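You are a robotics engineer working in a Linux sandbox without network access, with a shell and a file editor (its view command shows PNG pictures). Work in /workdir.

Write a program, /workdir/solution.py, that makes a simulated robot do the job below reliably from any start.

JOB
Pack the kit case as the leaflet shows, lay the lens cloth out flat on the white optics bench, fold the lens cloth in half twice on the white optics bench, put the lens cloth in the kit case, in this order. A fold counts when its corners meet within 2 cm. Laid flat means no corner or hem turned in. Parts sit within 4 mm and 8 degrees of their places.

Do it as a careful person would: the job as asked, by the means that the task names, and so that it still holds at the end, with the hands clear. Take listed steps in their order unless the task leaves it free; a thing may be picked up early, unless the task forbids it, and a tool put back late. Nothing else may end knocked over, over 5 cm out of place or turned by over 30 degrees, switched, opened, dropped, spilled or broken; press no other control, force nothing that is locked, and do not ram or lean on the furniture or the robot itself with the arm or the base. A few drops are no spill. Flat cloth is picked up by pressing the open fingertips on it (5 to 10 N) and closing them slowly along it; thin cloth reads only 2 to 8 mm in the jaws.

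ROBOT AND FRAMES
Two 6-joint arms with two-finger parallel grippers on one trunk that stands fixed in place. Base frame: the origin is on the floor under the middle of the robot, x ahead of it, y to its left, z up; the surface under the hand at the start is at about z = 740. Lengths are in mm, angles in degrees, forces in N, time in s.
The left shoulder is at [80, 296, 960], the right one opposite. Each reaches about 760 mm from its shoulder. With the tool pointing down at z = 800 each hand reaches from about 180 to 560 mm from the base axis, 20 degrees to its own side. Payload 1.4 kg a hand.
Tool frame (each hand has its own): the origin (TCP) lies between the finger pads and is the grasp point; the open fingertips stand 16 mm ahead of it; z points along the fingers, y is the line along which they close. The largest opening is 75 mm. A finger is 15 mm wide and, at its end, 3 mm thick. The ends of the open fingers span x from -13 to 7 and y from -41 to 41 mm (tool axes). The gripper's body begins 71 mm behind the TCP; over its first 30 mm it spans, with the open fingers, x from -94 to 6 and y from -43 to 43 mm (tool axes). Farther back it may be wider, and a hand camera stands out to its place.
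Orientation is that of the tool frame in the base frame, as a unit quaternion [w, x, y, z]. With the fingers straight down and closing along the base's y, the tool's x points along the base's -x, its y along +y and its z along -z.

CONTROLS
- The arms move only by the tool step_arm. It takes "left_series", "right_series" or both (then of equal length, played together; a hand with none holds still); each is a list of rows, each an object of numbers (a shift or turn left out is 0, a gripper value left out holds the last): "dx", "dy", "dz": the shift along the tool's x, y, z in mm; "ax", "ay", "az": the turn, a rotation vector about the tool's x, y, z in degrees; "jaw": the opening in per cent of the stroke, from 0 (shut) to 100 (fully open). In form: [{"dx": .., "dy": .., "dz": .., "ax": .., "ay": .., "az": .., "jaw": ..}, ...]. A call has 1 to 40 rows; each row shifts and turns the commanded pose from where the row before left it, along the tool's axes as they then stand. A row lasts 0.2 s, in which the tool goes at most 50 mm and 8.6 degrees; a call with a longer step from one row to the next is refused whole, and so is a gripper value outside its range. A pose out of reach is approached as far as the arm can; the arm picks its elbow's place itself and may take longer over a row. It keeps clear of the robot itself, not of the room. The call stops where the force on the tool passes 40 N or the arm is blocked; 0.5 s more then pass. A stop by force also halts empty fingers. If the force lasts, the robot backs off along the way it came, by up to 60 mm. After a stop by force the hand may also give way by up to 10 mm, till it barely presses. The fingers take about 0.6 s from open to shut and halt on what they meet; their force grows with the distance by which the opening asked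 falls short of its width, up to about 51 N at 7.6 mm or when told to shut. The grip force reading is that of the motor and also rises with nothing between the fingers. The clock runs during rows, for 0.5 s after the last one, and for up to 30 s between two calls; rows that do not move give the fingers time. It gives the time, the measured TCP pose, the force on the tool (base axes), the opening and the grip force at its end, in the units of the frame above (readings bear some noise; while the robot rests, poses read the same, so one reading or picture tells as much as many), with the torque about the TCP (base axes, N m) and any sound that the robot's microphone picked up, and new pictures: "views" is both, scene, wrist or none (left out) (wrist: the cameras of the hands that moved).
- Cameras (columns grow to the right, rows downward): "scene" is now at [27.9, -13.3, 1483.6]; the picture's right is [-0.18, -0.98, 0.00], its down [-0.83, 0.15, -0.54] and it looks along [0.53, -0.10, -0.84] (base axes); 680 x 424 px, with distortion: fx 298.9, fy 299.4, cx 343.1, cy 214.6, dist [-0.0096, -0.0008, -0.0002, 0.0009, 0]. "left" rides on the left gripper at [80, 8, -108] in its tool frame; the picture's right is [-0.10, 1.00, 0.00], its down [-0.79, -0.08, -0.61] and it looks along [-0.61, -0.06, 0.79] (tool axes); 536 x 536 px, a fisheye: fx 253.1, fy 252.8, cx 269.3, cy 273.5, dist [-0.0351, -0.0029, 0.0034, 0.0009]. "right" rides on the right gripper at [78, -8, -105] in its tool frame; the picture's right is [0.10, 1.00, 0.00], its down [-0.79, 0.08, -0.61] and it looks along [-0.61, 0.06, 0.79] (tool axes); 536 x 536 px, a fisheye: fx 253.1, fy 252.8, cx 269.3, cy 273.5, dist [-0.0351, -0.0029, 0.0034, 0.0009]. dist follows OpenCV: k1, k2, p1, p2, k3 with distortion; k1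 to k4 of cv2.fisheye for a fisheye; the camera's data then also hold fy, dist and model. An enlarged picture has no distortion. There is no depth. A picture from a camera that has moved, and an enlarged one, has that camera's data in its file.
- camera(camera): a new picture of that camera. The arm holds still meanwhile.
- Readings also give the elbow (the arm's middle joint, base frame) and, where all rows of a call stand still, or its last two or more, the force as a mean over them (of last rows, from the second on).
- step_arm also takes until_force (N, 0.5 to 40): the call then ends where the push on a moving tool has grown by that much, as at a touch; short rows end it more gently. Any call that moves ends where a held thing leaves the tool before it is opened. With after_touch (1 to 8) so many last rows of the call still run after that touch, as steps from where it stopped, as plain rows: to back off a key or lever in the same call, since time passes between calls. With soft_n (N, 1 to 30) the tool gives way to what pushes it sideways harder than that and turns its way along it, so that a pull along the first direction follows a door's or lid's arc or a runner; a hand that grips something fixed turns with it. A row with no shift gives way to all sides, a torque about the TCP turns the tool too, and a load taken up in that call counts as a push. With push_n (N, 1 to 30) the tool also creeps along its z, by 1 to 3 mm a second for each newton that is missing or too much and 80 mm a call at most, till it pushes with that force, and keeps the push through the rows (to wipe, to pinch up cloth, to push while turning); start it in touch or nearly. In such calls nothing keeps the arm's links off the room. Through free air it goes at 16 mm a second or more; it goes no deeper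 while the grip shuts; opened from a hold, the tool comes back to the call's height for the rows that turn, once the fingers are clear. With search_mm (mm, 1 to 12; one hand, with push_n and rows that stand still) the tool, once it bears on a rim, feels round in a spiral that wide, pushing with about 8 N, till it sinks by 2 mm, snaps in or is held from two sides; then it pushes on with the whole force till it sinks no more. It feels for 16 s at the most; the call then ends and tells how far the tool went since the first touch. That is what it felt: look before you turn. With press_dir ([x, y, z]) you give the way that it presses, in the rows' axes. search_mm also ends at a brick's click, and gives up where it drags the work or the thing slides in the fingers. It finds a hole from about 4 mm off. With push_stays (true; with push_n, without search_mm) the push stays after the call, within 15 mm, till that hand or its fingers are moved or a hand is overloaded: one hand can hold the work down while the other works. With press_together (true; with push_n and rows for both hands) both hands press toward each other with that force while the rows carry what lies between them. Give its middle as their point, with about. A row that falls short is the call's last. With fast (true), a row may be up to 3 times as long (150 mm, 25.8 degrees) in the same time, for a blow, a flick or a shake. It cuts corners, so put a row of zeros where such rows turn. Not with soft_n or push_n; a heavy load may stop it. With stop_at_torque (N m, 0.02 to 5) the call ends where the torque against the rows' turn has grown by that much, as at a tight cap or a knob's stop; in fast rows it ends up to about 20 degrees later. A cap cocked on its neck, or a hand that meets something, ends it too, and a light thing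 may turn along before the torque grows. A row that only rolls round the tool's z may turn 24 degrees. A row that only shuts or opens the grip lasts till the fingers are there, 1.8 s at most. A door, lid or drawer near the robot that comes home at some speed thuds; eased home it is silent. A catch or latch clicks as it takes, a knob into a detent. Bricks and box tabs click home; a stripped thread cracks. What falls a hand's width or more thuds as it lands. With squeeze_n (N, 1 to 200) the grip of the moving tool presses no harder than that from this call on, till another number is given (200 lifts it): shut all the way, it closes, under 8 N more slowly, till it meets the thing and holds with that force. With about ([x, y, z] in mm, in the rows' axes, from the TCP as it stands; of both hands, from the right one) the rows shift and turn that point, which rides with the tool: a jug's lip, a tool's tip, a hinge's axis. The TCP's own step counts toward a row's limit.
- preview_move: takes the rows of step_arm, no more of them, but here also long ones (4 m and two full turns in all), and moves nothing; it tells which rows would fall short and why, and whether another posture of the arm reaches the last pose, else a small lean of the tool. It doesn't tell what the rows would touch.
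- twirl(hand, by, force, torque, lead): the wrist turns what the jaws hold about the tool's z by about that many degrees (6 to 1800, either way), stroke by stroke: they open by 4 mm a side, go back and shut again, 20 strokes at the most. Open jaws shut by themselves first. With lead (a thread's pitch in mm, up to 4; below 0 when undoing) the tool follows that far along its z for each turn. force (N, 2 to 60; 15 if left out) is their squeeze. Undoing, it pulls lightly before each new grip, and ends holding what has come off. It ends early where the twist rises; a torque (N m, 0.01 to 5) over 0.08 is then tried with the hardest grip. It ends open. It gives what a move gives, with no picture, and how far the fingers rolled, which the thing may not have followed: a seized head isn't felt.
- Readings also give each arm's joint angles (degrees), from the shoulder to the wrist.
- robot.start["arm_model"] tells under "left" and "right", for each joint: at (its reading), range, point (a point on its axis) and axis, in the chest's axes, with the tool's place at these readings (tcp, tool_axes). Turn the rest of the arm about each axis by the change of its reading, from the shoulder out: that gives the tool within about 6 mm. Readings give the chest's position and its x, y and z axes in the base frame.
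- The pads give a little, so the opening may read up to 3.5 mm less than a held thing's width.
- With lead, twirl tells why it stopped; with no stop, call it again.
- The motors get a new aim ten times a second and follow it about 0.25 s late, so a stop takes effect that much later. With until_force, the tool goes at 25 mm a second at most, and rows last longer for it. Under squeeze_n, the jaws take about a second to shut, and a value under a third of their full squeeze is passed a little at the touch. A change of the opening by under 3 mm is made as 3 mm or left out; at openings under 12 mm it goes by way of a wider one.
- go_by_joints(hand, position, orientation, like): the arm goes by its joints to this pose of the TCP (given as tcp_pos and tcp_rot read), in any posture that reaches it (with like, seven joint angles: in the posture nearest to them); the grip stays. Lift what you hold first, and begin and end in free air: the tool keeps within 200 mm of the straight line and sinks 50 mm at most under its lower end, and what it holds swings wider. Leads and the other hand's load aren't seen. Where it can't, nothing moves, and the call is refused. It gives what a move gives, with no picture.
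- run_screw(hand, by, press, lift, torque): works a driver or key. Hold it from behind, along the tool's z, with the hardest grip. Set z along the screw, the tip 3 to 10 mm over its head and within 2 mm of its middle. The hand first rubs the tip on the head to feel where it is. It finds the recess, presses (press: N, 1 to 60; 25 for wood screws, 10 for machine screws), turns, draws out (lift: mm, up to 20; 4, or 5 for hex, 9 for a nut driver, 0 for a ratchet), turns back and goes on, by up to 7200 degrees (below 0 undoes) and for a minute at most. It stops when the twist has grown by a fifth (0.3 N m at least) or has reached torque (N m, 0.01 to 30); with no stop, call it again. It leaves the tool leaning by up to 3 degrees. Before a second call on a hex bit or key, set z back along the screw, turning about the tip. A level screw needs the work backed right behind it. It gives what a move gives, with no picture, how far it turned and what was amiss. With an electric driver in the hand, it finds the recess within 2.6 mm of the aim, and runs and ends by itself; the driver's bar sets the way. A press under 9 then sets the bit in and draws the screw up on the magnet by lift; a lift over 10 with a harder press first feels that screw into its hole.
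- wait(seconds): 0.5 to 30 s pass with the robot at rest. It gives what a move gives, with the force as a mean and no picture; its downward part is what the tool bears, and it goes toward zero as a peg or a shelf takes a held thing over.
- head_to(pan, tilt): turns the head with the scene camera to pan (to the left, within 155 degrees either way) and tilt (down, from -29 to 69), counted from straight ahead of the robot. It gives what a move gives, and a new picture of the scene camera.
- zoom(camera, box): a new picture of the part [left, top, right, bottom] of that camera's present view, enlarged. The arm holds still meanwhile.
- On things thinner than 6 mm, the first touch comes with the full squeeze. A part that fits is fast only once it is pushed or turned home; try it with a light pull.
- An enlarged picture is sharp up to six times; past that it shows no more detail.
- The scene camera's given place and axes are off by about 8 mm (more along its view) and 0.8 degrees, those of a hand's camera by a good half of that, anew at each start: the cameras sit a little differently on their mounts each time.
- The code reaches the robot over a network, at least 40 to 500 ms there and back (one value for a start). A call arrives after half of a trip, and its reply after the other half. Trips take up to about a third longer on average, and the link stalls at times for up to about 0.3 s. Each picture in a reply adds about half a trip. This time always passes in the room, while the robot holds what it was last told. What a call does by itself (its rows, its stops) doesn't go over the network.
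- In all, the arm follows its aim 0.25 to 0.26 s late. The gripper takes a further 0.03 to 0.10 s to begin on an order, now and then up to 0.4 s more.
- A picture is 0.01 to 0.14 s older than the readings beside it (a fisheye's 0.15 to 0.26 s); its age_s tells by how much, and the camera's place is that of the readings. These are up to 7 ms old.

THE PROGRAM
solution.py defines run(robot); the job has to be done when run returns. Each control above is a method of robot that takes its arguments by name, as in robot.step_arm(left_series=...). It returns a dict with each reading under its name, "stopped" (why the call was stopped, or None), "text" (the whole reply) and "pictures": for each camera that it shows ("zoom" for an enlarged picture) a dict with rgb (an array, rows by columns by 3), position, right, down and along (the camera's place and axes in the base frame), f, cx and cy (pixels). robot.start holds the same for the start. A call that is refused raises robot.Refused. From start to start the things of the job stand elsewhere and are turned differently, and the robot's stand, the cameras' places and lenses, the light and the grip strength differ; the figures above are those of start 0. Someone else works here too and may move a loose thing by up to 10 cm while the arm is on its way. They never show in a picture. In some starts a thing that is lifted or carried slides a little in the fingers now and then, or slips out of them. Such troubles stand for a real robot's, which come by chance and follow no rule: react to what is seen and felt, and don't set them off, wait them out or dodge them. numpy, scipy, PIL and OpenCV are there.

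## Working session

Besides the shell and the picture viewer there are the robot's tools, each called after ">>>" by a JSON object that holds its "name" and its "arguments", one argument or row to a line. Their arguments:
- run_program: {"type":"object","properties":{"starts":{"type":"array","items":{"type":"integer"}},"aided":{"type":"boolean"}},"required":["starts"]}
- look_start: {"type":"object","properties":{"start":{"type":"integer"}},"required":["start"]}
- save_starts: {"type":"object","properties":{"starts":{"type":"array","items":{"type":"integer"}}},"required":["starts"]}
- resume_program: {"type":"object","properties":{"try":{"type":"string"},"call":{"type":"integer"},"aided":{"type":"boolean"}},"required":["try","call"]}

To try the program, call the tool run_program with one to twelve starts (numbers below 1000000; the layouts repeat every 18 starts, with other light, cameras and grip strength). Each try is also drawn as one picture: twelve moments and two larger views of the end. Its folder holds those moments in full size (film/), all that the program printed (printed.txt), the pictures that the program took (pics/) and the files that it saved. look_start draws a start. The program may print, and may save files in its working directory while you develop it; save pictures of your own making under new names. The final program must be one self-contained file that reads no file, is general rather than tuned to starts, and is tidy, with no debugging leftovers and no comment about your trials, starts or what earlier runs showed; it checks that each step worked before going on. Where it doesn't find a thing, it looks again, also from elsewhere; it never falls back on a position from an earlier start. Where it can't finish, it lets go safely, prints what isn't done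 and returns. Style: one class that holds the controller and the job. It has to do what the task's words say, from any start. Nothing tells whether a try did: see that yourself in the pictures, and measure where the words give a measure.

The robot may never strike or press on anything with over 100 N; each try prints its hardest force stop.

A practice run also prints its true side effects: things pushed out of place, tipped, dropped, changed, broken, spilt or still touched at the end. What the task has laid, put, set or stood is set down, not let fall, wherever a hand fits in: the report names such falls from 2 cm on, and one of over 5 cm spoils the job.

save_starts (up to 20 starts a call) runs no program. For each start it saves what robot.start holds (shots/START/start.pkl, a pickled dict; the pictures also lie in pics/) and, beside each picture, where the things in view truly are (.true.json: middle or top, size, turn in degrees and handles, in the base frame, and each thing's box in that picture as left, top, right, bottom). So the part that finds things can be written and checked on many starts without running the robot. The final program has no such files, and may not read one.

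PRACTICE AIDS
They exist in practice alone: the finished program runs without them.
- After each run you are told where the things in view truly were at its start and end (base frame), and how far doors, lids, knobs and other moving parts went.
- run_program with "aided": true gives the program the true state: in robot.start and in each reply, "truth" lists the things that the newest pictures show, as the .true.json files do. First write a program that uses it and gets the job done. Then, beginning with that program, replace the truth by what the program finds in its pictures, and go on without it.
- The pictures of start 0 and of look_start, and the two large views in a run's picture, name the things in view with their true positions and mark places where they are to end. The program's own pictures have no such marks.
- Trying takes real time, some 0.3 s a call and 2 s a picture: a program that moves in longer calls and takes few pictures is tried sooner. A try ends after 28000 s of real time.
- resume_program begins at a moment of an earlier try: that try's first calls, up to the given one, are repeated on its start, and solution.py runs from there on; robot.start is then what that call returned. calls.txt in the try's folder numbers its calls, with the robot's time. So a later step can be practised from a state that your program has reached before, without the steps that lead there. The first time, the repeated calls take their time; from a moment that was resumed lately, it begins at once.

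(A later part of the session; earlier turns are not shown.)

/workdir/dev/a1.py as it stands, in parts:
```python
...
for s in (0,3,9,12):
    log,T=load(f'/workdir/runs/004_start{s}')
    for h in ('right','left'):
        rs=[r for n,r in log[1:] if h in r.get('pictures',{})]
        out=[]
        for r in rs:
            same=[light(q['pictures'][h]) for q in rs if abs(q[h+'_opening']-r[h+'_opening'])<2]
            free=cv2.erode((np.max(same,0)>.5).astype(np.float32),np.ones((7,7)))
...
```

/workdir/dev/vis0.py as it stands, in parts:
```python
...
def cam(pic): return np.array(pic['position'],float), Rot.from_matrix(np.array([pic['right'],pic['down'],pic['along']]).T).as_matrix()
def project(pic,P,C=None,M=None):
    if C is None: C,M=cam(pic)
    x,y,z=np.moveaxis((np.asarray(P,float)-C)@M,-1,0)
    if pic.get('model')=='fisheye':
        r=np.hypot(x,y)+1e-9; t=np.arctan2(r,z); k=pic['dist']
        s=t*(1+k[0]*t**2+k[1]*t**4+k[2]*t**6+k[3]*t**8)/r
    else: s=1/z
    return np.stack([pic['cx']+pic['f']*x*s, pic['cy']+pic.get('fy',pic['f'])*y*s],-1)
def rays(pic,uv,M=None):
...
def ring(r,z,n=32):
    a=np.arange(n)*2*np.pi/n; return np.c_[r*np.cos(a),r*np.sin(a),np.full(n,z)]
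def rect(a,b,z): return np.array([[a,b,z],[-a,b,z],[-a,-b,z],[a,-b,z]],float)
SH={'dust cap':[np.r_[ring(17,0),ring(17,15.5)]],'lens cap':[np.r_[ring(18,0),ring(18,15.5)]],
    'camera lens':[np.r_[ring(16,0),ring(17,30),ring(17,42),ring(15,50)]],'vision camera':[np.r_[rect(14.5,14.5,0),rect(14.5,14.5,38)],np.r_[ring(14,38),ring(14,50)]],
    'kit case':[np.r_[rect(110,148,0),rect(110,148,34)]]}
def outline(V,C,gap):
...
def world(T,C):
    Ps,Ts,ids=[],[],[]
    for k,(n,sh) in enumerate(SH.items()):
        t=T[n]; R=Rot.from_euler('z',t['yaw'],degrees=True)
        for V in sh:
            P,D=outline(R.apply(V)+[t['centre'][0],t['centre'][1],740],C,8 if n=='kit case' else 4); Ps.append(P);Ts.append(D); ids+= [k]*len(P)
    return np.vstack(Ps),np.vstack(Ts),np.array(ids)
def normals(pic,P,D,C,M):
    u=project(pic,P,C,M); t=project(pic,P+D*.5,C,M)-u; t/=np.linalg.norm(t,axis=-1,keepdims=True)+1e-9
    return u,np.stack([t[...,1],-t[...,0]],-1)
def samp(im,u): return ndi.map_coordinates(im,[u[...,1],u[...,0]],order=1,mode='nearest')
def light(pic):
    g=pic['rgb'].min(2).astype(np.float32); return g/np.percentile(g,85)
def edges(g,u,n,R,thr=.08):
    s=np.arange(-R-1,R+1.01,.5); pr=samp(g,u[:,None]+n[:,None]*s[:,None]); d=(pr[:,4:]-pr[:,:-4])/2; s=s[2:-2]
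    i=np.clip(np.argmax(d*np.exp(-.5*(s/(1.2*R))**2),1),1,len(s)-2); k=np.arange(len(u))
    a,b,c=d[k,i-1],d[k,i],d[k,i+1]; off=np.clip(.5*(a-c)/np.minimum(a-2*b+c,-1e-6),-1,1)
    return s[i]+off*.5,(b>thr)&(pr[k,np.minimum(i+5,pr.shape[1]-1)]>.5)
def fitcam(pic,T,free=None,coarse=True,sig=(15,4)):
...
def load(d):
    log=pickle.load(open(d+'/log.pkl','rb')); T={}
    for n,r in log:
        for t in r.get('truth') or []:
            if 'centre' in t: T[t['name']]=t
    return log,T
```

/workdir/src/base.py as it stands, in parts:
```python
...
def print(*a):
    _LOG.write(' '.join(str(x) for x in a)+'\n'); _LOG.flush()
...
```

View /workdir/dev/m.png

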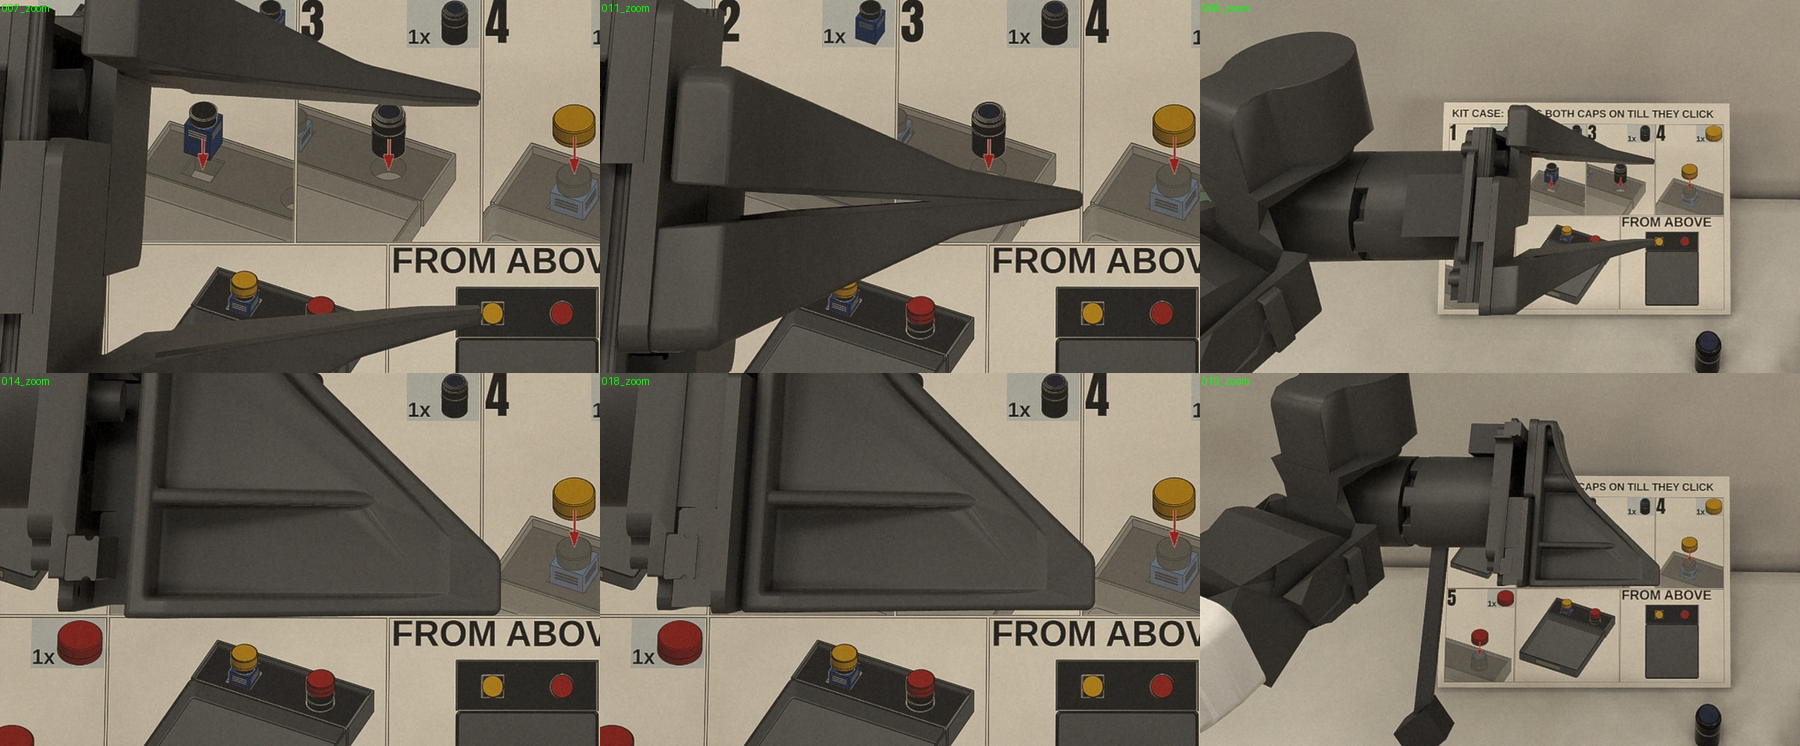

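```bash
cd /workdir/dev
cat > a3.py <<'E'
import vis0
from vis0 import *
np.set_printoptions(precision=2)
def shapes(p):
    rc=p['rc']; a=np.linspace(0,np.pi/2,5)
    def case(z,hx,hy,z2): 
        near=np.r_[np.c_[hx-rc+rc*np.cos(a),-hy+rc-rc*np.sin(a)],np.c_[-hx+rc-rc*np.cos(a),-hy+rc-rc*np.sin(a)]]
        return np.r_[np.c_[near,np.full(10,z)],[[hx,hy,z2],[-hx,hy,z2]]]
    return {'dust cap':[np.r_[ring(p['ry'],0),ring(p['ry'],16-p['by']),ring(p['ry']-p['by'],16)]],'lens cap':[np.r_[ring(p['rr'],0),ring(p['rr'],16-p['br']),ring(p['rr']-p['br'],16)]],
    'camera lens':[np.r_[ring(p['l0'],0),ring(p['l1'],30),ring(p['l1'],p['lz']),ring(p['l2'],50)]],'vision camera':[np.r_[rect(p['cw'],p['cw'],0),rect(p['cw'],p['cw'],p['ch'])],np.r_[ring(p['cn'],p['ch']),ring(p['cn'],50)]],
    'kit case':[np.r_[case(0,110+p['cb'],148+p['cb'],0),case(34,110+p['ct'],148+p['ct'],p['cz'])]]}
p=dict(rc=8,ry=17,by=1,rr=18,br=1,l0=16,l1=17,lz=42,l2=15,cw=14.5,ch=38,cn=14,cb=0,ct=0,cz=34)
data=[]
for s in (0,3,9,12):
    log,T=load(f'/workdir/runs/004_start{s}')
    data.append((T,[r['pictures']['zoom'] for n,r in log if n=='zoom'][:6]))
keys=list(p); names=list(SH)
def setup(x,k):
    vis0.SH.update(shapes(dict(zip(keys,x[:len(keys)])))); y=x[len(keys)+k*15:][:15]
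    T={n:dict(t) for n,t in data[k][0].items()}
    for j,n in enumerate(names[:4]): T[n]['centre']=np.array(T[n]['centre'])+[*y[6+2*j:8+2*j],0]
    T['vision camera']['yaw']+=y[14]
    C,M=cam(data[k][1][0]); return T,C+y[:3],Rot.from_rotvec(np.radians(y[3:6])).as_matrix()@M
def hulls(pic,T,C,M):
    out=[]
    for n,sh in vis0.SH.items():
        t=T[n]; R=Rot.from_euler('z',t['yaw'],degrees=True)
        for V in sh:
            u=project(pic,R.apply(V)+[t['centre'][0],t['centre'][1],740],C,M); out.append(u[cv2.convexHull(u.astype(np.float32),returnPoints=False)[:,0]])
    return out
def sd(H,q):
    e=np.roll(H,-1,0)-H; n=np.c_[e[:,1],-e[:,0]]/(np.linalg.norm(e,axis=1)[:,None]+1e-9); return (q@n.T-(H*n).sum(1)).max(1)
x0=np.r_[list(p.values()),np.zeros(60)]; x=x0.copy()
for k in range(4):
    vis0.SH.update(shapes(p)); best=None
    pic=dict(data[k][1][0]); pic['rgb']=cv2.resize(pic['rgb'],None,fx=.5,fy=.5,interpolation=cv2.INTER_AREA); pic['f']/=2; pic['cx']/=2; pic['cy']/=2
    o=fitcam(pic,data[k][0],coarse=False,sig=(8,.8)); x[len(keys)+k*15:][:6]=o[0]; print(o[:3])
sig=np.r_[np.full(len(keys),2.),np.tile([8,8,8,.8,.8,.8]+[.3]*9,4)]
for R in (6,4,2.5,2):
    obs=[]
    for k in range(4):
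        T,C,M=setup(x,k)
        for pic in data[k][1]:
            g=cv2.GaussianBlur(light(pic),(0,0),.7); P,D,ids=world(T,C); u,n=normals(pic,P,D,C,M); o,ok=edges(g,u,n,R); t=u+n*o[:,None]
            ok&=(u>4).all(1)&(u<np.array(g.shape[::-1])-4).all(1); ok&=np.min([sd(H,u) for H in hulls(pic,T,C,M)],0)>-.5
            obs.append((k,pic,t[ok]))
    def f(x):
        S=[setup(x,k) for k in range(4)]
        return np.concatenate([np.min([sd(H,t) for H in hulls(pic,*S[k])],0) for k,pic,t in obs]+[(x-x0)/sig])
    r=least_squares(f,x,loss='cauchy',f_scale=.7,max_nfev=6); x=r.x
    print(R,len(r.fun),np.median(abs(r.fun)),dict(zip(keys,x.round(2).tolist())))
print(x[len(keys):].reshape(4,15))
# orthophotos of the foam
ims=[]
for k in range(4):
    T,C,M=setup(x,k); pic=data[k][1][1]; c=T['kit case']['centre']; print(C,c)
    X,Y=np.meshgrid(np.arange(155,65,-.25),np.arange(115,-115,-.25),indexing='ij')
    u=project(pic,np.stack([X+c[0],Y+c[1],np.full(X.shape,768.)],-1),C,M).astype(np.float32)
    im=cv2.remap(pic['rgb'],u[...,0],u[...,1],cv2.INTER_CUBIC); im=np.clip(im*(120/np.median(im)),0,255).astype(np.uint8)
    for xx in range(70,155,10):
        for yy in range(-110,111,10): cv2.circle(im,(int((115-yy)*4),int((155-xx)*4)),2 if xx==110 and yy in(50,-50) else 1,(255,0,0),-1)
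    ims.append(im)
cv2.imwrite('m.png',np.vstack([np.hstack(ims[:2]),np.hstack(ims[2:])])[...,::-1])
pickle.dump([setup(x,k) for k in range(4)],open('a3.pkl','wb'))
E
time python3 a3.py
```

```text
(array([-2.55,  1.15,  3.39, -0.09, -0.4 ,  0.27]), np.int64(98), np.int64(160))
(array([-5.77, -4.87, -4.47, -0.41, -0.15,  0.28]), np.int64(193), np.int64(253))
(array([ 1.07,  2.74, -7.52, -0.04,  0.15,  0.77]), np.int64(171), np.int64(270))
(array([-12.24,   2.34,   1.2 ,   0.15,   0.28,   0.07]), np.int64(171), np.int64(227))
6 1765 0.6981239567093436 {'rc': 7.99, 'ry': 16.79, 'by': 0.98, 'rr': 17.86, 'br': 0.9, 'l0': 16.16, 'l1': 17.21, 'lz': 42.08, 'l2': 14.94, 'cw': 14.47, 'ch': 38.05, 'cn': 13.93, 'cb': -0.2, 'ct': -0.38, 'cz': 33.72}
4 1743 0.4983707833197286 {'rc': 7.96, 'ry': 16.79, 'by': 0.75, 'rr': 17.98, 'br': 1.33, 'l0': 16.34, 'l1': 17.2, 'lz': 42.57, 'l2': 14.37, 'cw': 14.43, 'ch': 37.84, 'cn': 13.58, 'cb': -1.42, 'ct': -0.47, 'cz': 33.09}
2.5 1664 0.46537193996301385 {'rc': 7.96, 'ry': 16.79, 'by': 0.75, 'rr': 17.98, 'br': 1.33, 'l0': 16.34, 'l1': 17.2, 'lz': 42.57, 'l2': 14.37, 'cw': 14.43, 'ch': 37.84, 'cn': 13.58, 'cb': -1.42, 'ct': -0.47, 'cz': 33.09}
2 1634 0.4544446725594884 {'rc': 7.96, 'ry': 16.79, 'by': 0.75, 'rr': 17.98, 'br': 1.33, 'l0': 16.34, 'l1': 17.2, 'lz': 42.57, 'l2': 14.37, 'cw': 14.43, 'ch': 37.84, 'cn': 13.58, 'cb': -1.42, 'ct': -0.47, 'cz': 33.09}
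[[ -2.05   1.02   2.77   0.03  -0.51   0.09  -0.35   0.42  -0.28  -0.46  -0.13   0.18   0.82   0.88  -0.04]
 [ -5.73  -5.02  -4.7   -0.34  -0.23   0.26   1.42  -0.66  -0.49   0.79   1.11   0.62   0.22   0.34   0.  ]
 [  1.25   2.68  -7.76  -0.06   0.15   0.89  -0.57  -0.14   0.05   0.15   0.2    0.67   0.73   0.09   0.07]
 [-11.76   2.18   1.1    0.41   0.22  -0.28  -0.69   0.64  -0.65  -0.42   0.06  -0.32  -0.09   0.27  -0.15]]
[  27.75  -12.38 1488.47] [448.0, -205.0, 757.0]
[  23.87  -18.22 1480.8 ] [448.0, -405.0, 757.0]
[  31.05  -10.62 1478.04] [448.0, -305.0, 757.0]
[  17.94  -11.12 1486.8 ] [498.0, -355.0, 757.0]
real	0m10.956s
user	0m11.475s
sys	0m0.347s
```

View /workdir/dev/m.png

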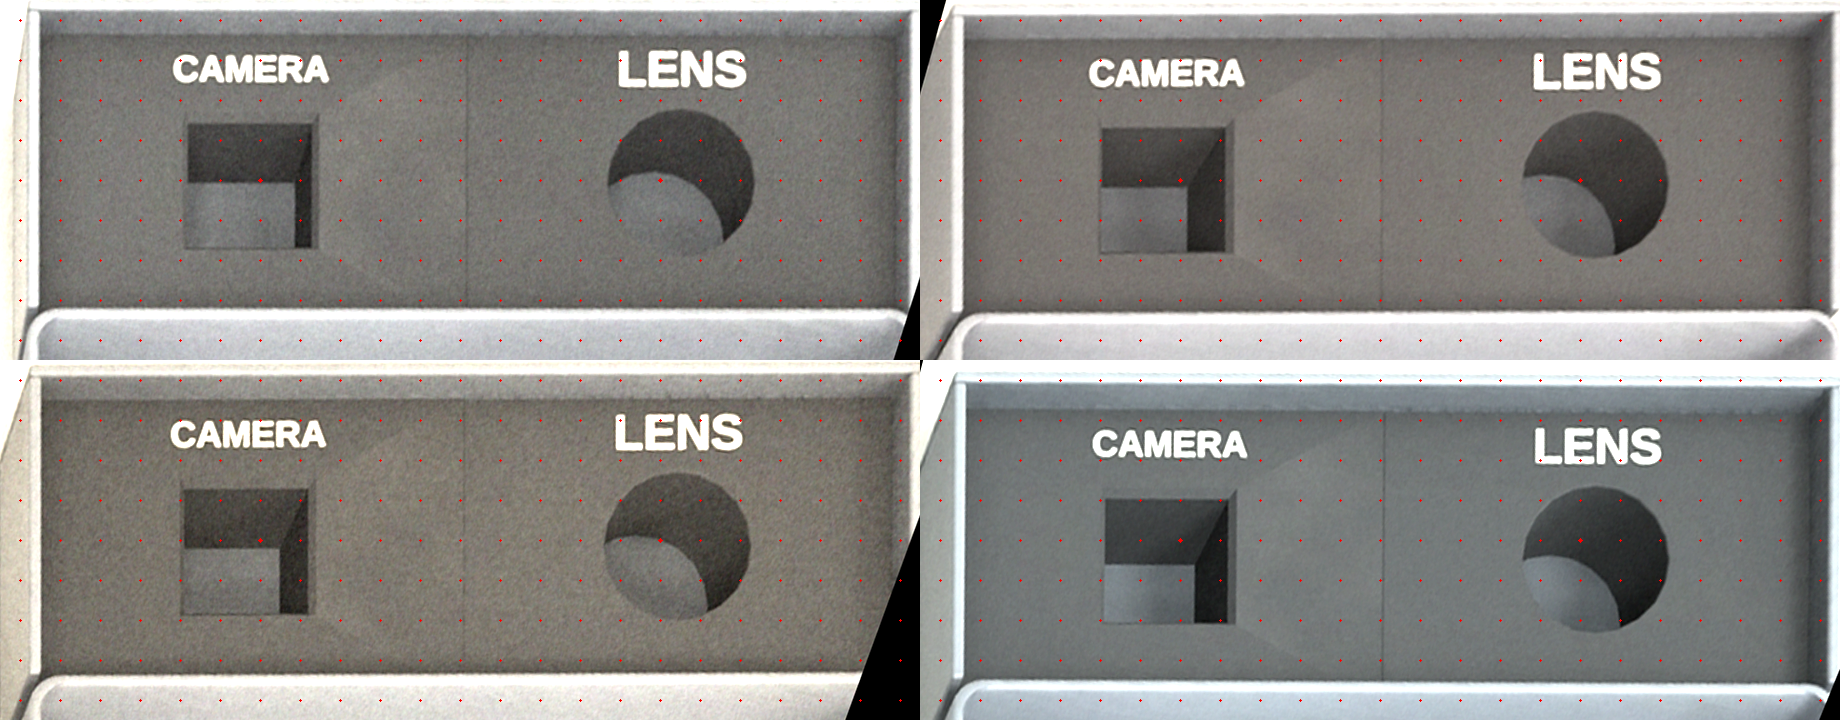

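```bash
cd /workdir/dev; cat > a4.py <<'E'
import vis0
from vis0 import *
np.set_printoptions(precision=2)
exec(open('a3.py').read().split("data=[]")[0].split("precision=2)")[1])
p.update(cb=-1.5,ct=0)
res=pickle.load(open('a1.pkl','rb')); a3=pickle.load(open('a3.pkl','rb'))
keys=list(p); names=list(SH); K=len(keys)
views=[]; Ts=[]
for k,s in enumerate((0,3,9,12)):
    log,T=load(f'/workdir/runs/004_start{s}'); Ts.append(T)
    views.append(dict(k=k,pics=[r['pictures']['zoom'] for n,r in log if n=='zoom'][:6],C=a3[k][1],M=a3[k][2],free=None))
    for h in ('right','left'):
        rs=[r for n,r in log[1:] if h in r.get('pictures',{})]
        for r,o in zip(rs,res[s,h]):
            if o['n']<150: continue
            same=[light(q['pictures'][h]) for q in rs if abs(q[h+'_opening']-r[h+'_opening'])<2]
            free=cv2.erode((np.max(same,0)>.5).astype(np.float32),np.ones((7,7)))
            C,M=cam(o['pic']); views.append(dict(k=k,s=s,h=h,r=o['r'],pics=[r['pictures'][h]],C=C+o['x'][:3],M=Rot.from_rotvec(np.radians(o['x'][3:])).as_matrix()@M,free=free))
def setup(x,k):
    vis0.SH.update(shapes(dict(zip(keys,x[:K])))); y=x[K+k*9:][:9]
    T={n:dict(t) for n,t in Ts[k].items()}
    for j,n in enumerate(names[:4]): T[n]['centre']=np.array(T[n]['centre'])+[*y[2*j:2+2*j],0]
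    T['vision camera']['yaw']+=y[8]
    return T,[Rot.from_euler('z',T[n]['yaw'],degrees=True).apply(V)+[*T[n]['centre'][:2],740] for n,sh in vis0.SH.items() for V in sh]
def sd(Vs,C,d):
    out=[]
    for V in Vs:
        e=V-C; H=e[cv2.convexHull((e[:,:2]/e[:,2:]*1000).astype(np.float32),returnPoints=False)[:,0]]
        n=np.cross(H,np.roll(H,-1,0)); n/=np.linalg.norm(n,axis=1)[:,None]+1e-9; n*=-np.sign(n@e.mean(0))[:,None]; out.append((d@n.T).max(1))
    return np.min(out,0)
x0=np.r_[list(p.values()),np.zeros(36)]; x=x0.copy(); sig=np.r_[np.full(K,3.),np.full(36,.3)]
for R in (5,4,3,2.5,2,2,2):
    A=np.diag(1/sig**2); b=A@(x-x0); allr=[[],[]]
    for k in range(4):
        idx=list(range(K))+list(range(K+9*k,K+9*k+9)); var=[setup(x+np.eye(len(x))[i]*.02,k)[1] for i in idx]; T,Vs=setup(x,k)
        for v in views:
            if v['k']!=k: continue
            C,M=v['C'],v['M']; ds=[]; fs=[]; v['obs']=[]
            for pic in v['pics']:
                g=cv2.GaussianBlur(light(pic),(0,0),.7); P,D,ids=world(T,C); u,n=normals(pic,P,D,C,M); o,ok=edges(g,u,n,R); t=u+n*o[:,None]
                ok&=(u>4).all(1)&(u<np.array(g.shape[::-1])-4).all(1); ok&=sd(Vs,C,P-C)>-.2
                if v['free'] is not None: ok&=samp(v['free'],u)>.9
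                ds.append(rays(pic,t[ok],M)); fs+=[pic['f']]*ok.sum(); v['obs'].append((P[ok],n[ok],t[ok],o[ok]))
            d=np.vstack(ds); f=np.array(fs); r=sd(Vs,C,d)*f
            Jg=np.array([(sd(V,C,d)*f-r)/.02 for V in var]).T
            Jc=np.array([(sd(Vs,C+e*.02,d)*f-r)/.02 for e in np.eye(3)]+[(sd(Vs,C,d+np.cross(e*1e-5,d))*f-r)/1e-5 for e in np.eye(3)]).T
            w=1/(1+(r/(R*.25))**2); Acc=Jc.T@(Jc*w[:,None])+np.diag([.01]*3+[100]*3); Acg=Jc.T@(Jg*w[:,None]); bc=Jc.T@(w*r)
            S=np.linalg.solve(Acc,np.c_[Acg,bc]); v['S']=S,idx
            A[np.ix_(idx,idx)]+=Jg.T@(Jg*w[:,None])-Acg.T@S[:,:-1]; b[idx]+=Jg.T@(w*r)-Acg.T@S[:,-1]; allr[v['free'] is not None]+=list(r)
    dx=-np.linalg.solve(A,b); x+=dx
    for v in views:
        S,idx=v['S']; c=-(S[:,-1]+S[:,:-1]@dx[idx]); v['C']=v['C']+c[:3]; v['M']=Rot.from_rotvec(c[3:]).as_matrix()@v['M']
print(R,[np.median(np.abs(a)) for a in allr],dict(zip(keys,x.round(2).tolist()))); print(x[K:].reshape(4,9))
pickle.dump((views,[setup(x,k) for k in range(4)]),open('a4.pkl','wb'))
ims=[]
for v in [v for v in views if v['free'] is None][1:4:2]:
    T,Vs=setup(x,v['k']); pic=v['pics'][0]; im=cv2.resize(pic['rgb'],None,fx=2,fy=2,interpolation=cv2.INTER_CUBIC)
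    for u in project(pic,world(T,v['C'])[0],v['C'],v['M']): cv2.circle(im,(int((u[0]*2+.5)*16),int((u[1]*2+.5)*16)),16,(255,0,0),-1,cv2.LINE_AA,4)
    ims.append(im[:,240:1160])
cv2.imwrite('m.png',np.hstack(ims)[...,::-1])
E
time python3 a4.py
```

```text
2 [np.float64(0.43936821017190975), np.float64(0.1671280515352201)] {'rc': 3.62, 'ry': 16.66, 'by': 1.72, 'rr': 17.68, 'br': 1.56, 'l0': 16.23, 'l1': 16.58, 'lz': 44.22, 'l2': 13.61, 'cw': 14.13, 'ch': 37.45, 'cn': 12.94, 'cb': -2.76, 'ct': -2.08, 'cz': 33.17}
[[ 0.1   0.28 -0.11 -0.02 -0.11 -0.2   0.11  0.03  0.  ]
 [ 0.04  0.17 -0.1   0.46  0.18  0.16 -0.4   0.21 -0.04]
 [-0.17 -0.01  0.04 -0.03 -0.24  0.27  0.25  0.26 -0.34]
 [ 0.52 -0.02 -0.6   0.09  0.07  0.04 -0.2   0.22 -0.18]]
real	0m30.742s
user	0m29.966s
sys	0m0.943s
```

View /workdir/dev/m.png

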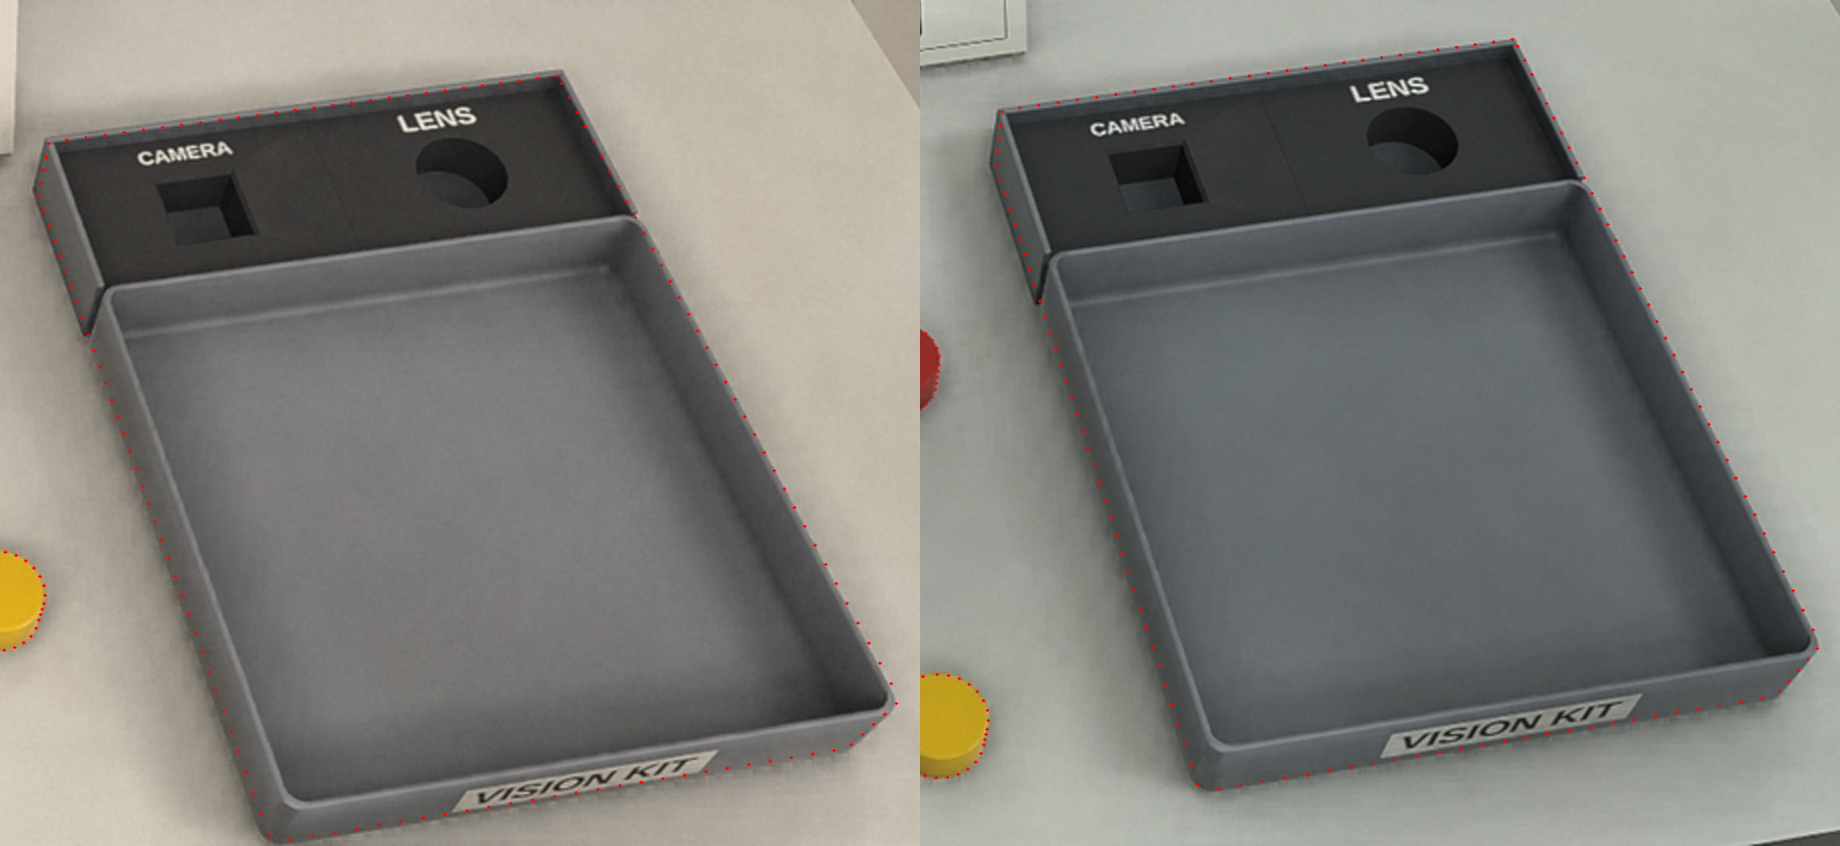

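```bash
cd /workdir/dev; python3 - <<'E'
s=open('a4.py').read()
s=s.replace("p.update(cb=-1.5,ct=0)","""
_sh=shapes
def rrect(h,r,z):
    a=np.linspace(0,np.pi/2,4); q=np.c_[h-r+r*np.cos(a),h-r+r*np.sin(a)]
    return np.c_[np.vstack([q*[i,j] for i in(1,-1) for j in (1,-1)]),np.full(16,z)]
def shapes(p):
    S=_sh(dict(p,cz=34))
    S['kit case']=[np.r_[rect(110,38,0),rect(110,38,34)]+[0,110,0],np.r_[rrect(110+p['cb'],p['rb'],p['z0']),rrect(110+p['cm'],p['rb'],5),rrect(110+p['ct'],p['rc'],p['z1'])]-[0,38,0]]
    return S
p.update(cb=-2.5,cm=-1.5,ct=0,rb=8,z0=0,z1=34,cn=13.3,l2=14,lz=44,l0=16.5); del p['cz']
GAM=float(sys.argv[1])
""").replace("light(pic),(0,0),.7)","light(pic)**GAM,(0,0),.7)").replace("C=a3[k][1],M=a3[k][2]","C=a3[k][1],M=a3[k][2]").replace("(5,4,3,2.5,2,2,2)","(7,7,5,5,4,3,2.5,2,2,2)").replace("edges(g,u,n,R)","edges(g,u,n,R,.05)")
open('a4.py','w').write(s)
s=open('vis0.py').read().replace("pr.shape[1]-1)]>.5)","pr.shape[1]-1)]>.3)")
open('vis0.py','w').write(s)
E
export OMP_NUM_THREADS=1 OPENBLAS_NUM_THREADS=1; python3 a4.py 1;  python3 a4.py 2.2; python3 a4.py 1.6
```

```text
2 [np.float64(0.5372848330363365), np.float64(0.16958083150081824)] {'rc': 6.97, 'ry': 16.63, 'by': 1.44, 'rr': 17.69, 'br': 1.35, 'l0': 16.21, 'l1': 16.63, 'lz': 44.33, 'l2': 13.76, 'cw': 14.14, 'ch': 37.6, 'cn': 13.01, 'cb': -1.53, 'ct': -2.07, 'cm': -1.3, 'rb': 3.66, 'z0': 1.46, 'z1': 34.7}
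[[ 0.02  0.79  0.26  0.21 -0.55  0.21  0.57  0.7   0.03]
 [ 0.62  0.3  -0.47  0.59  0.72  0.97 -0.05  0.75  0.04]
 [ 0.07  0.05  0.05  0.27  0.14  0.79  0.87  0.73 -0.27]
 [ 0.24  0.08  0.19  0.35  0.53  0.57 -0.27  0.73 -0.06]]
2 [np.float64(0.414744106275604), np.float64(0.1260204120216082)] {'rc': 6.29, 'ry': 17.28, 'by': 1.01, 'rr': 18.02, 'br': 1.05, 'l0': 16.61, 'l1': 17.05, 'lz': 43.94, 'l2': 14.18, 'cw': 14.36, 'ch': 37.93, 'cn': 13.58, 'cb': -3.03, 'ct': -1.66, 'cm': -3.01, 'rb': -1.28, 'z0': 0.81, 'z1': 34.57}
[[ 0.04  0.74  0.3   0.16 -0.44  0.06  0.6   0.71  0.03]
 [ 0.5   0.16 -0.21  0.4   0.59  0.86 -0.09  0.53  0.05]
 [ 0.15 -0.15 -0.05  0.08 -0.12  0.82  0.7   0.58 -0.11]
 [ 0.45 -0.08  0.05  0.2   0.51  0.28 -0.24  0.35 -0.09]]
2 [np.float64(0.4495667154752745), np.float64(0.1478078595468157)] {'rc': 6.69, 'ry': 16.99, 'by': 1.19, 'rr': 17.87, 'br': 1.19, 'l0': 16.44, 'l1': 16.88, 'lz': 44.12, 'l2': 13.97, 'cw': 14.27, 'ch': 37.78, 'cn': 13.32, 'cb': -1.6, 'ct': -1.9, 'cm': -1.5, 'rb': 0.64, 'z0': 1.15, 'z1': 34.66}
[[ 0.02  0.8   0.3   0.22 -0.5   0.15  0.64  0.74  0.07]
 [ 0.62  0.22 -0.4   0.39  0.7   0.98 -0.03  0.64  0.12]
 [ 0.13 -0.05  0.01  0.2   0.03  0.91  0.87  0.74 -0.23]
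 [ 0.33  0.07  0.07  0.33  0.5   0.42 -0.28  0.51 -0.05]]
```

```bash
cd /workdir/dev; python3 - <<'E'
s=open('a4.py').read()
i=s.index("def rrect"); j=s.index("GAM=")
s=s[:i]+'''
def rrect(x0,x1,y0,y1,r,z):
    a=np.linspace(0,np.pi/2,4); q=np.c_[-r+r*np.cos(a),-r+r*np.sin(a)]
    return np.c_[np.vstack([q*[i,j]+[x,y] for i,x in((1,x1),(-1,x0)) for j,y in ((1,y1),(-1,y0))]),np.full(16,z)]
def shapes(p):
    S=_sh(dict(p,cz=34,cb=0,ct=0))
    S['kit case']=[np.r_[rrect(p['fl'],p['fr'],72,p['ff'],.01,0),rrect(p['fl'],p['fr'],72,p['ff'],.01,p['fz'])],np.r_[rrect(p['bl'],p['brr'],p['bn'],70,p['rb'],1),rrect(p['tl'],p['tr'],p['tn'],72,p['rc'],p['z1'])]]
    return S
p.update(fl=-110,fr=110,ff=148,fz=34,bl=-108,brr=108,bn=-146,tl=-110,tr=110,tn=-148,rb=8,z1=34,cn=13.6,l2=14,lz=44,l0=16.5); del p['cz'],p['cb'],p['ct']
'''+s[j:]
s=s.replace("keys=list(p);","OFF=float(sys.argv[2])\nkeys=list(p);").replace("def setup(x,k):","for v in views:\n    for pic in v['pics']: pic['cx']+=OFF; pic['cy']+=OFF\ndef setup(x,k):")
open('a4.py','w').write(s)
E
export OMP_NUM_THREADS=1 OPENBLAS_NUM_THREADS=1; python3 a4.py 2.2 -.5 > o1.txt & sleep 5; python3 a4.py 2.2 0; wait; cat o1.txt; python3 - <<'E'
import cv2,numpy as np
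m=cv2.imread('/workdir/dev/m.png'); c=[m[40:360,480:760],m[560:846,640:920],m[120:440,0:280],m[526:846,180:460]]
cv2.imwrite('/workdir/dev/m.png',cv2.resize(np.hstack([x[:286] for x in c]),None,fx=1.5,fy=1.5))
E
```

```text
2 [np.float64(0.4192390439357566), np.float64(0.134315626749987)] {'rc': 5.49, 'ry': 17.3, 'by': 1.02, 'rr': 18.06, 'br': 1.14, 'l0': 16.66, 'l1': 17.06, 'lz': 43.98, 'l2': 14.22, 'cw': 14.39, 'ch': 37.84, 'cn': 13.61, 'fl': -109.09, 'fr': 110.95, 'ff': 147.47, 'fz': 33.03, 'bl': -108.43, 'brr': 109.15, 'bn': -146.55, 'tl': -107.87, 'tr': 109.99, 'tn': -147.04, 'rb': 4.17, 'z1': 33.64}
[[ 0.07  0.41 -0.01 -0.31 -0.38 -0.13  0.53  0.13  0.06]
 [ 0.03 -0.2  -0.44  0.25  0.55  0.18 -0.31  0.1   0.02]
 [-0.15 -0.25 -0.02 -0.1  -0.14  0.36  0.34  0.21 -0.1 ]
 [ 0.35 -0.28 -0.43 -0.23  0.23 -0.14 -0.23  0.08 -0.18]]
2 [np.float64(0.40035931433167865), np.float64(0.13382740265589724)] {'rc': 5.52, 'ry': 17.3, 'by': 1.06, 'rr': 18.06, 'br': 1.15, 'l0': 16.65, 'l1': 17.05, 'lz': 43.99, 'l2': 14.22, 'cw': 14.4, 'ch': 37.84, 'cn': 13.61, 'fl': -109.08, 'fr': 110.99, 'ff': 147.43, 'fz': 33.05, 'bl': -108.43, 'brr': 109.17, 'bn': -146.67, 'tl': -107.78, 'tr': 109.99, 'tn': -147.01, 'rb': 4.23, 'z1': 33.68}
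[[ 0.08  0.42 -0.05 -0.3  -0.36 -0.08  0.49  0.13  0.06]
 [ 0.03 -0.2  -0.4   0.28  0.52  0.16 -0.33  0.1   0.03]
 [-0.1  -0.25  0.04 -0.12 -0.15  0.35  0.36  0.22 -0.11]
 [ 0.31 -0.29 -0.46 -0.24  0.23 -0.14 -0.2   0.08 -0.19]]
```

View /workdir/dev/m.png

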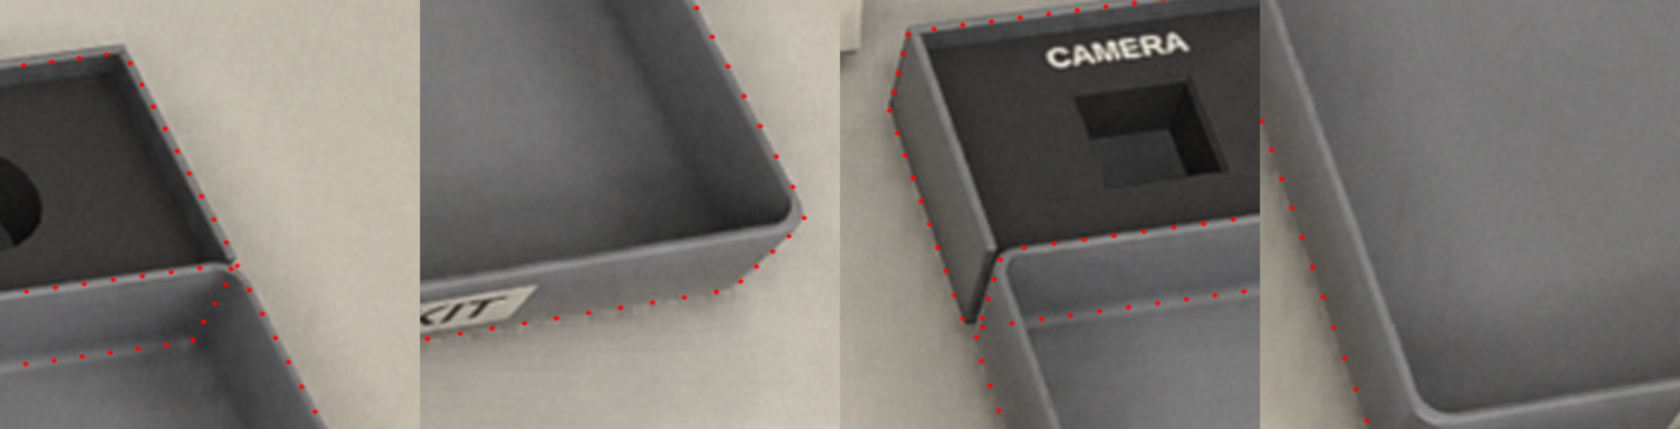

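```bash
cd /workdir/dev; cat > a5.py <<'E'
from vis0 import *
np.set_printoptions(precision=3)
for s in (3,12):
    log,T=load(f'/workdir/runs/004_start{s}')
    Z=[r['pictures']['zoom'] for n,r in log if n=='zoom'][:6]
    a=Z[0]
    for b in Z:
        H,W=b['rgb'].shape[:2]; uv=np.stack(np.meshgrid(np.arange(W),np.arange(H)),-1)
        u=project(a,cam(a)[0]+rays(b,uv)).astype(np.float32)
        w=cv2.remap(a['rgb'][...,1],u[...,0],u[...,1],cv2.INTER_CUBIC); m=cv2.erode((w>0).astype(np.uint8),np.ones((9,9)))
        try:
            c,A=cv2.findTransformECC(b['rgb'][...,1].copy(),w,np.eye(2,3,dtype=np.float32),cv2.MOTION_AFFINE,(3,50,1e-5),m,3)
            A=np.r_[A[:,:2].ravel(),A@[W/2,H/2,1]-[W/2,H/2]]
        except Exception: A=None
        print(b['position'],b['along'],b['f'],b['cx'],b['cy'],(H,W),'%.2f'%m.mean(),A)
views,S=pickle.load(open('a4.pkl','rb'))
for v in views:
    if v['free'] is None:
        C,M=cam(v['pics'][0]); print(v['C']-C,np.degrees(Rot.from_matrix(v['M']@M.T).as_rotvec()),[np.median(abs(o[3])).round(2) for o in v['obs']])
E
python3 a5.py
```

```text
[  29.6  -13.2 1485.5] [ 0.549 -0.096 -0.83 ] 1153.7 -73.5 203.1 (423, 680) 1.00 [ 1.  0. -0.  1.  0. -0.]
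[  29.6  -13.2 1485.5] [ 0.549 -0.096 -0.83 ] 2557.9 -473.5 467.6 (423, 680) 0.95 [ 1.    -0.002 -0.     1.001 -0.32  -0.285]
[  29.6  -13.2 1485.5] [ 0.549 -0.096 -0.83 ] 2616.1 139.0 202.5 (423, 680) 0.55 [ 1.    -0.001 -0.003  1.002 -0.318 -0.489]
[  29.6  -13.2 1485.5] [ 0.549 -0.096 -0.83 ] 2735.3 42.1 387.2 (423, 680) 0.68 [ 1.    -0.    -0.     1.    -0.531 -0.762]
[  29.6  -13.2 1485.5] [ 0.549 -0.096 -0.83 ] 2557.9 -102.0 -4.1 (423, 680) 0.91 [ 0.997  0.005 -0.001  1.006  0.025 -0.692]
[  29.6  -13.2 1485.5] [ 0.549 -0.096 -0.83 ] 2339.9 425.0 -302.7 (423, 680) 0.05 [   0.938   -1.029    2.032   -0.289  -72.555 -784.055]
[  29.7  -13.3 1485.7] [ 0.551 -0.097 -0.829] 1184.5 4.0 243.4 (423, 680) 1.00 [ 1.  0.  0.  1. -0.  0.]
[  29.7  -13.3 1485.7] [ 0.551 -0.097 -0.829] 2661.4 -324.1 561.0 (423, 680) 0.96 [ 1.    -0.001 -0.     0.997 -0.45  -0.89 ]
[  29.7  -13.3 1485.7] [ 0.551 -0.097 -0.829] 2563.2 544.9 133.7 (423, 680) 0.21 [  1.005   0.018   0.045   0.983   1.141 -13.696]
[  29.7  -13.3 1485.7] [ 0.551 -0.097 -0.829] 2712.6 374.9 329.3 (423, 680) 0.46 [ 1.     0.003  0.001  0.996 -0.731 -1.07 ]
[  29.7  -13.3 1485.7] [ 0.551 -0.097 -0.829] 2491.5 86.7 -79.5 (423, 680) 0.61 [ 0.999 -0.003  0.001  0.988 -0.602 -1.633]
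[  29.7  -13.3 1485.7] [ 0.551 -0.097 -0.829] 2737.0 115.5 311.4 (423, 680) 0.84 [ 1.001 -0.001 -0.001  0.999 -0.563 -1.049]
[2.806 6.314 4.2  ] [-0.378 -0.103  0.056] [np.float64(0.36), np.float64(0.77), np.float64(0.36), np.float64(0.97), np.float64(0.7), np.float64(0.65)]
[-4.697 -4.561 -5.762] [-0.402 -0.18   0.245] [np.float64(0.41), np.float64(1.15), np.float64(0.43), np.float64(0.41), np.float64(0.57), np.float64(0.41)]
[  3.078   4.281 -10.174] [-0.174  0.179  0.822] [np.float64(0.43), np.float64(0.89), np.float64(0.35), np.float64(0.31), np.float64(0.6), np.float64(0.49)]
[-4.207  1.11   5.465] [ 0.349  0.805 -0.077] [np.float64(0.26), np.float64(0.19), np.float64(0.47), np.float64(0.43), np.float64(0.68), np.float64(0.28)]
```

```bash
cd /workdir/dev; sed -e "s/if o\['n'\]<150: continue/continue/" -e "s/^for R in (7,7/for kk in ('fl','fr','ff','fz','z1'): sig[keys.index(kk)]=.001\nfor R in (12,12,9,7,7/" a4.py > a6.py; cat >> a6.py <<'E'
for v in views:
    T,_=setup(x,v['k']); c=T['kit case']['centre']
    for P,n,t,o in v['obs'][:2]:
        q=P-c; out=''
        for nm,m in dict(far=q[:,0]>146,near=q[:,0]<-144,Lbox=(abs(q[:,1]-110)<3)&(q[:,0]>72),Ltray=(abs(q[:,1]-108)<4)&(q[:,0]<72),Rbox=(q[:,1]<-107)&(q[:,0]>72),Rtray=(q[:,1]<-106)&(q[:,0]<72)).items():
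            if m.sum()>3: out+=f' {nm} {np.percentile(o[m],[15,50,85]).round(1)}'
        print(v['k'],out)
    C,M=cam(v['pics'][0]); print(v['C']-C,np.degrees(Rot.from_matrix(v['M']@M.T).as_rotvec()))
E
sed -i "s/a4.pkl/a6.pkl/" a6.py; python3 a6.py 2.2 -.5
```

```text
2 [np.float64(0.2871250621125838), np.float64(nan)] {'rc': 7.82, 'ry': 16.98, 'by': 0.54, 'rr': 17.93, 'br': 0.9, 'l0': 16.5, 'l1': 17.11, 'lz': 43.74, 'l2': 14.22, 'cw': 14.45, 'ch': 37.42, 'cn': 13.55, 'fl': -110.0, 'fr': 110.0, 'ff': 148.0, 'fz': 34.0, 'bl': -94.53, 'brr': 109.18, 'bn': -146.0, 'tl': -107.16, 'tr': 109.56, 'tn': -147.02, 'rb': 6.52, 'z1': 34.0}
[[-0.41  0.09  0.71 -0.12 -0.36  0.08  0.54  0.19 -0.03]
 [ 0.63 -0.03 -0.68 -0.17  0.73  0.92  0.2   0.32  0.04]
 [-0.19 -0.48 -0.11 -0.29  0.33  0.76  0.75  0.56  0.19]
 [ 0.34 -0.01 -0.12  0.    0.26  0.03 -0.1   0.06 -0.1 ]]
0  far [-1.1 -0.6  0.2] near [-0.4 -0.   1.5] Lbox [-1.2 -0.9 -0.8] Ltray [-0.4 -0.1  0.2] Rbox [-0.3 -0.   0.2] Rtray [-0.1 -0.   0.4]
0  far [-2.  -1.   0.4] Lbox [-1.8 -1.5 -1.3] Rbox [-0.3 -0.2 -0.1]
[ 3.08 10.43  2.08] [-0.68 -0.19  0.08]
1  far [-1.6 -0.9 -0.1] near [-0.6 -0.3  0. ] Lbox [-0.4 -0.1  0.7] Rbox [-0.2  0.1  0.3] Rtray [-0.3 -0.1  0.2]
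1  far [-2.  -1.2 -0.2] Lbox [-0.8 -0.5  0.5] Rbox [0.2 0.4 0.5]
[-4.67 -6.21 -6.53] [-0.38 -0.2   0.47]
2  far [-1.1 -0.5  0.3] near [-0.4  0.   0.4] Lbox [-0.3 -0.2  0.5] Ltray [-0.2 -0.1  0.1] Rbox [0.1 0.2 0.3] Rtray [-0.3  0.   0.3]
2  far [-2.  -0.8  0.7] Lbox [-0.9 -0.5  1.4] Rbox [0.4 0.6 0.7]
[  0.37   1.93 -13.64] [-0.13 -0.12  1.06]
3  far [-0.5 -0.   0.2] near [0.1 0.4 0.7] Lbox [-0.9 -0.9 -0.8] Ltray [-0.2 -0.1  0. ] Rbox [-0.2 -0.2 -0.1] Rtray [-0.2 -0.   0.1]
3  far [-0.7 -0.   0.3] Lbox [-1.7 -1.5 -1.2] Rbox [-0.3 -0.2 -0.1]
[-7.68  1.6   1.18] [0.25 0.46 0.03]
numpy/_core/fromnumeric.py:3860: RuntimeWarning: Mean of empty slice.
  return _methods._mean(a, axis=axis, dtype=dtype,
numpy/_core/_methods.py:144: RuntimeWarning: invalid value encountered in scalar divide
  ret = ret.dtype.type(ret / rcount)
```

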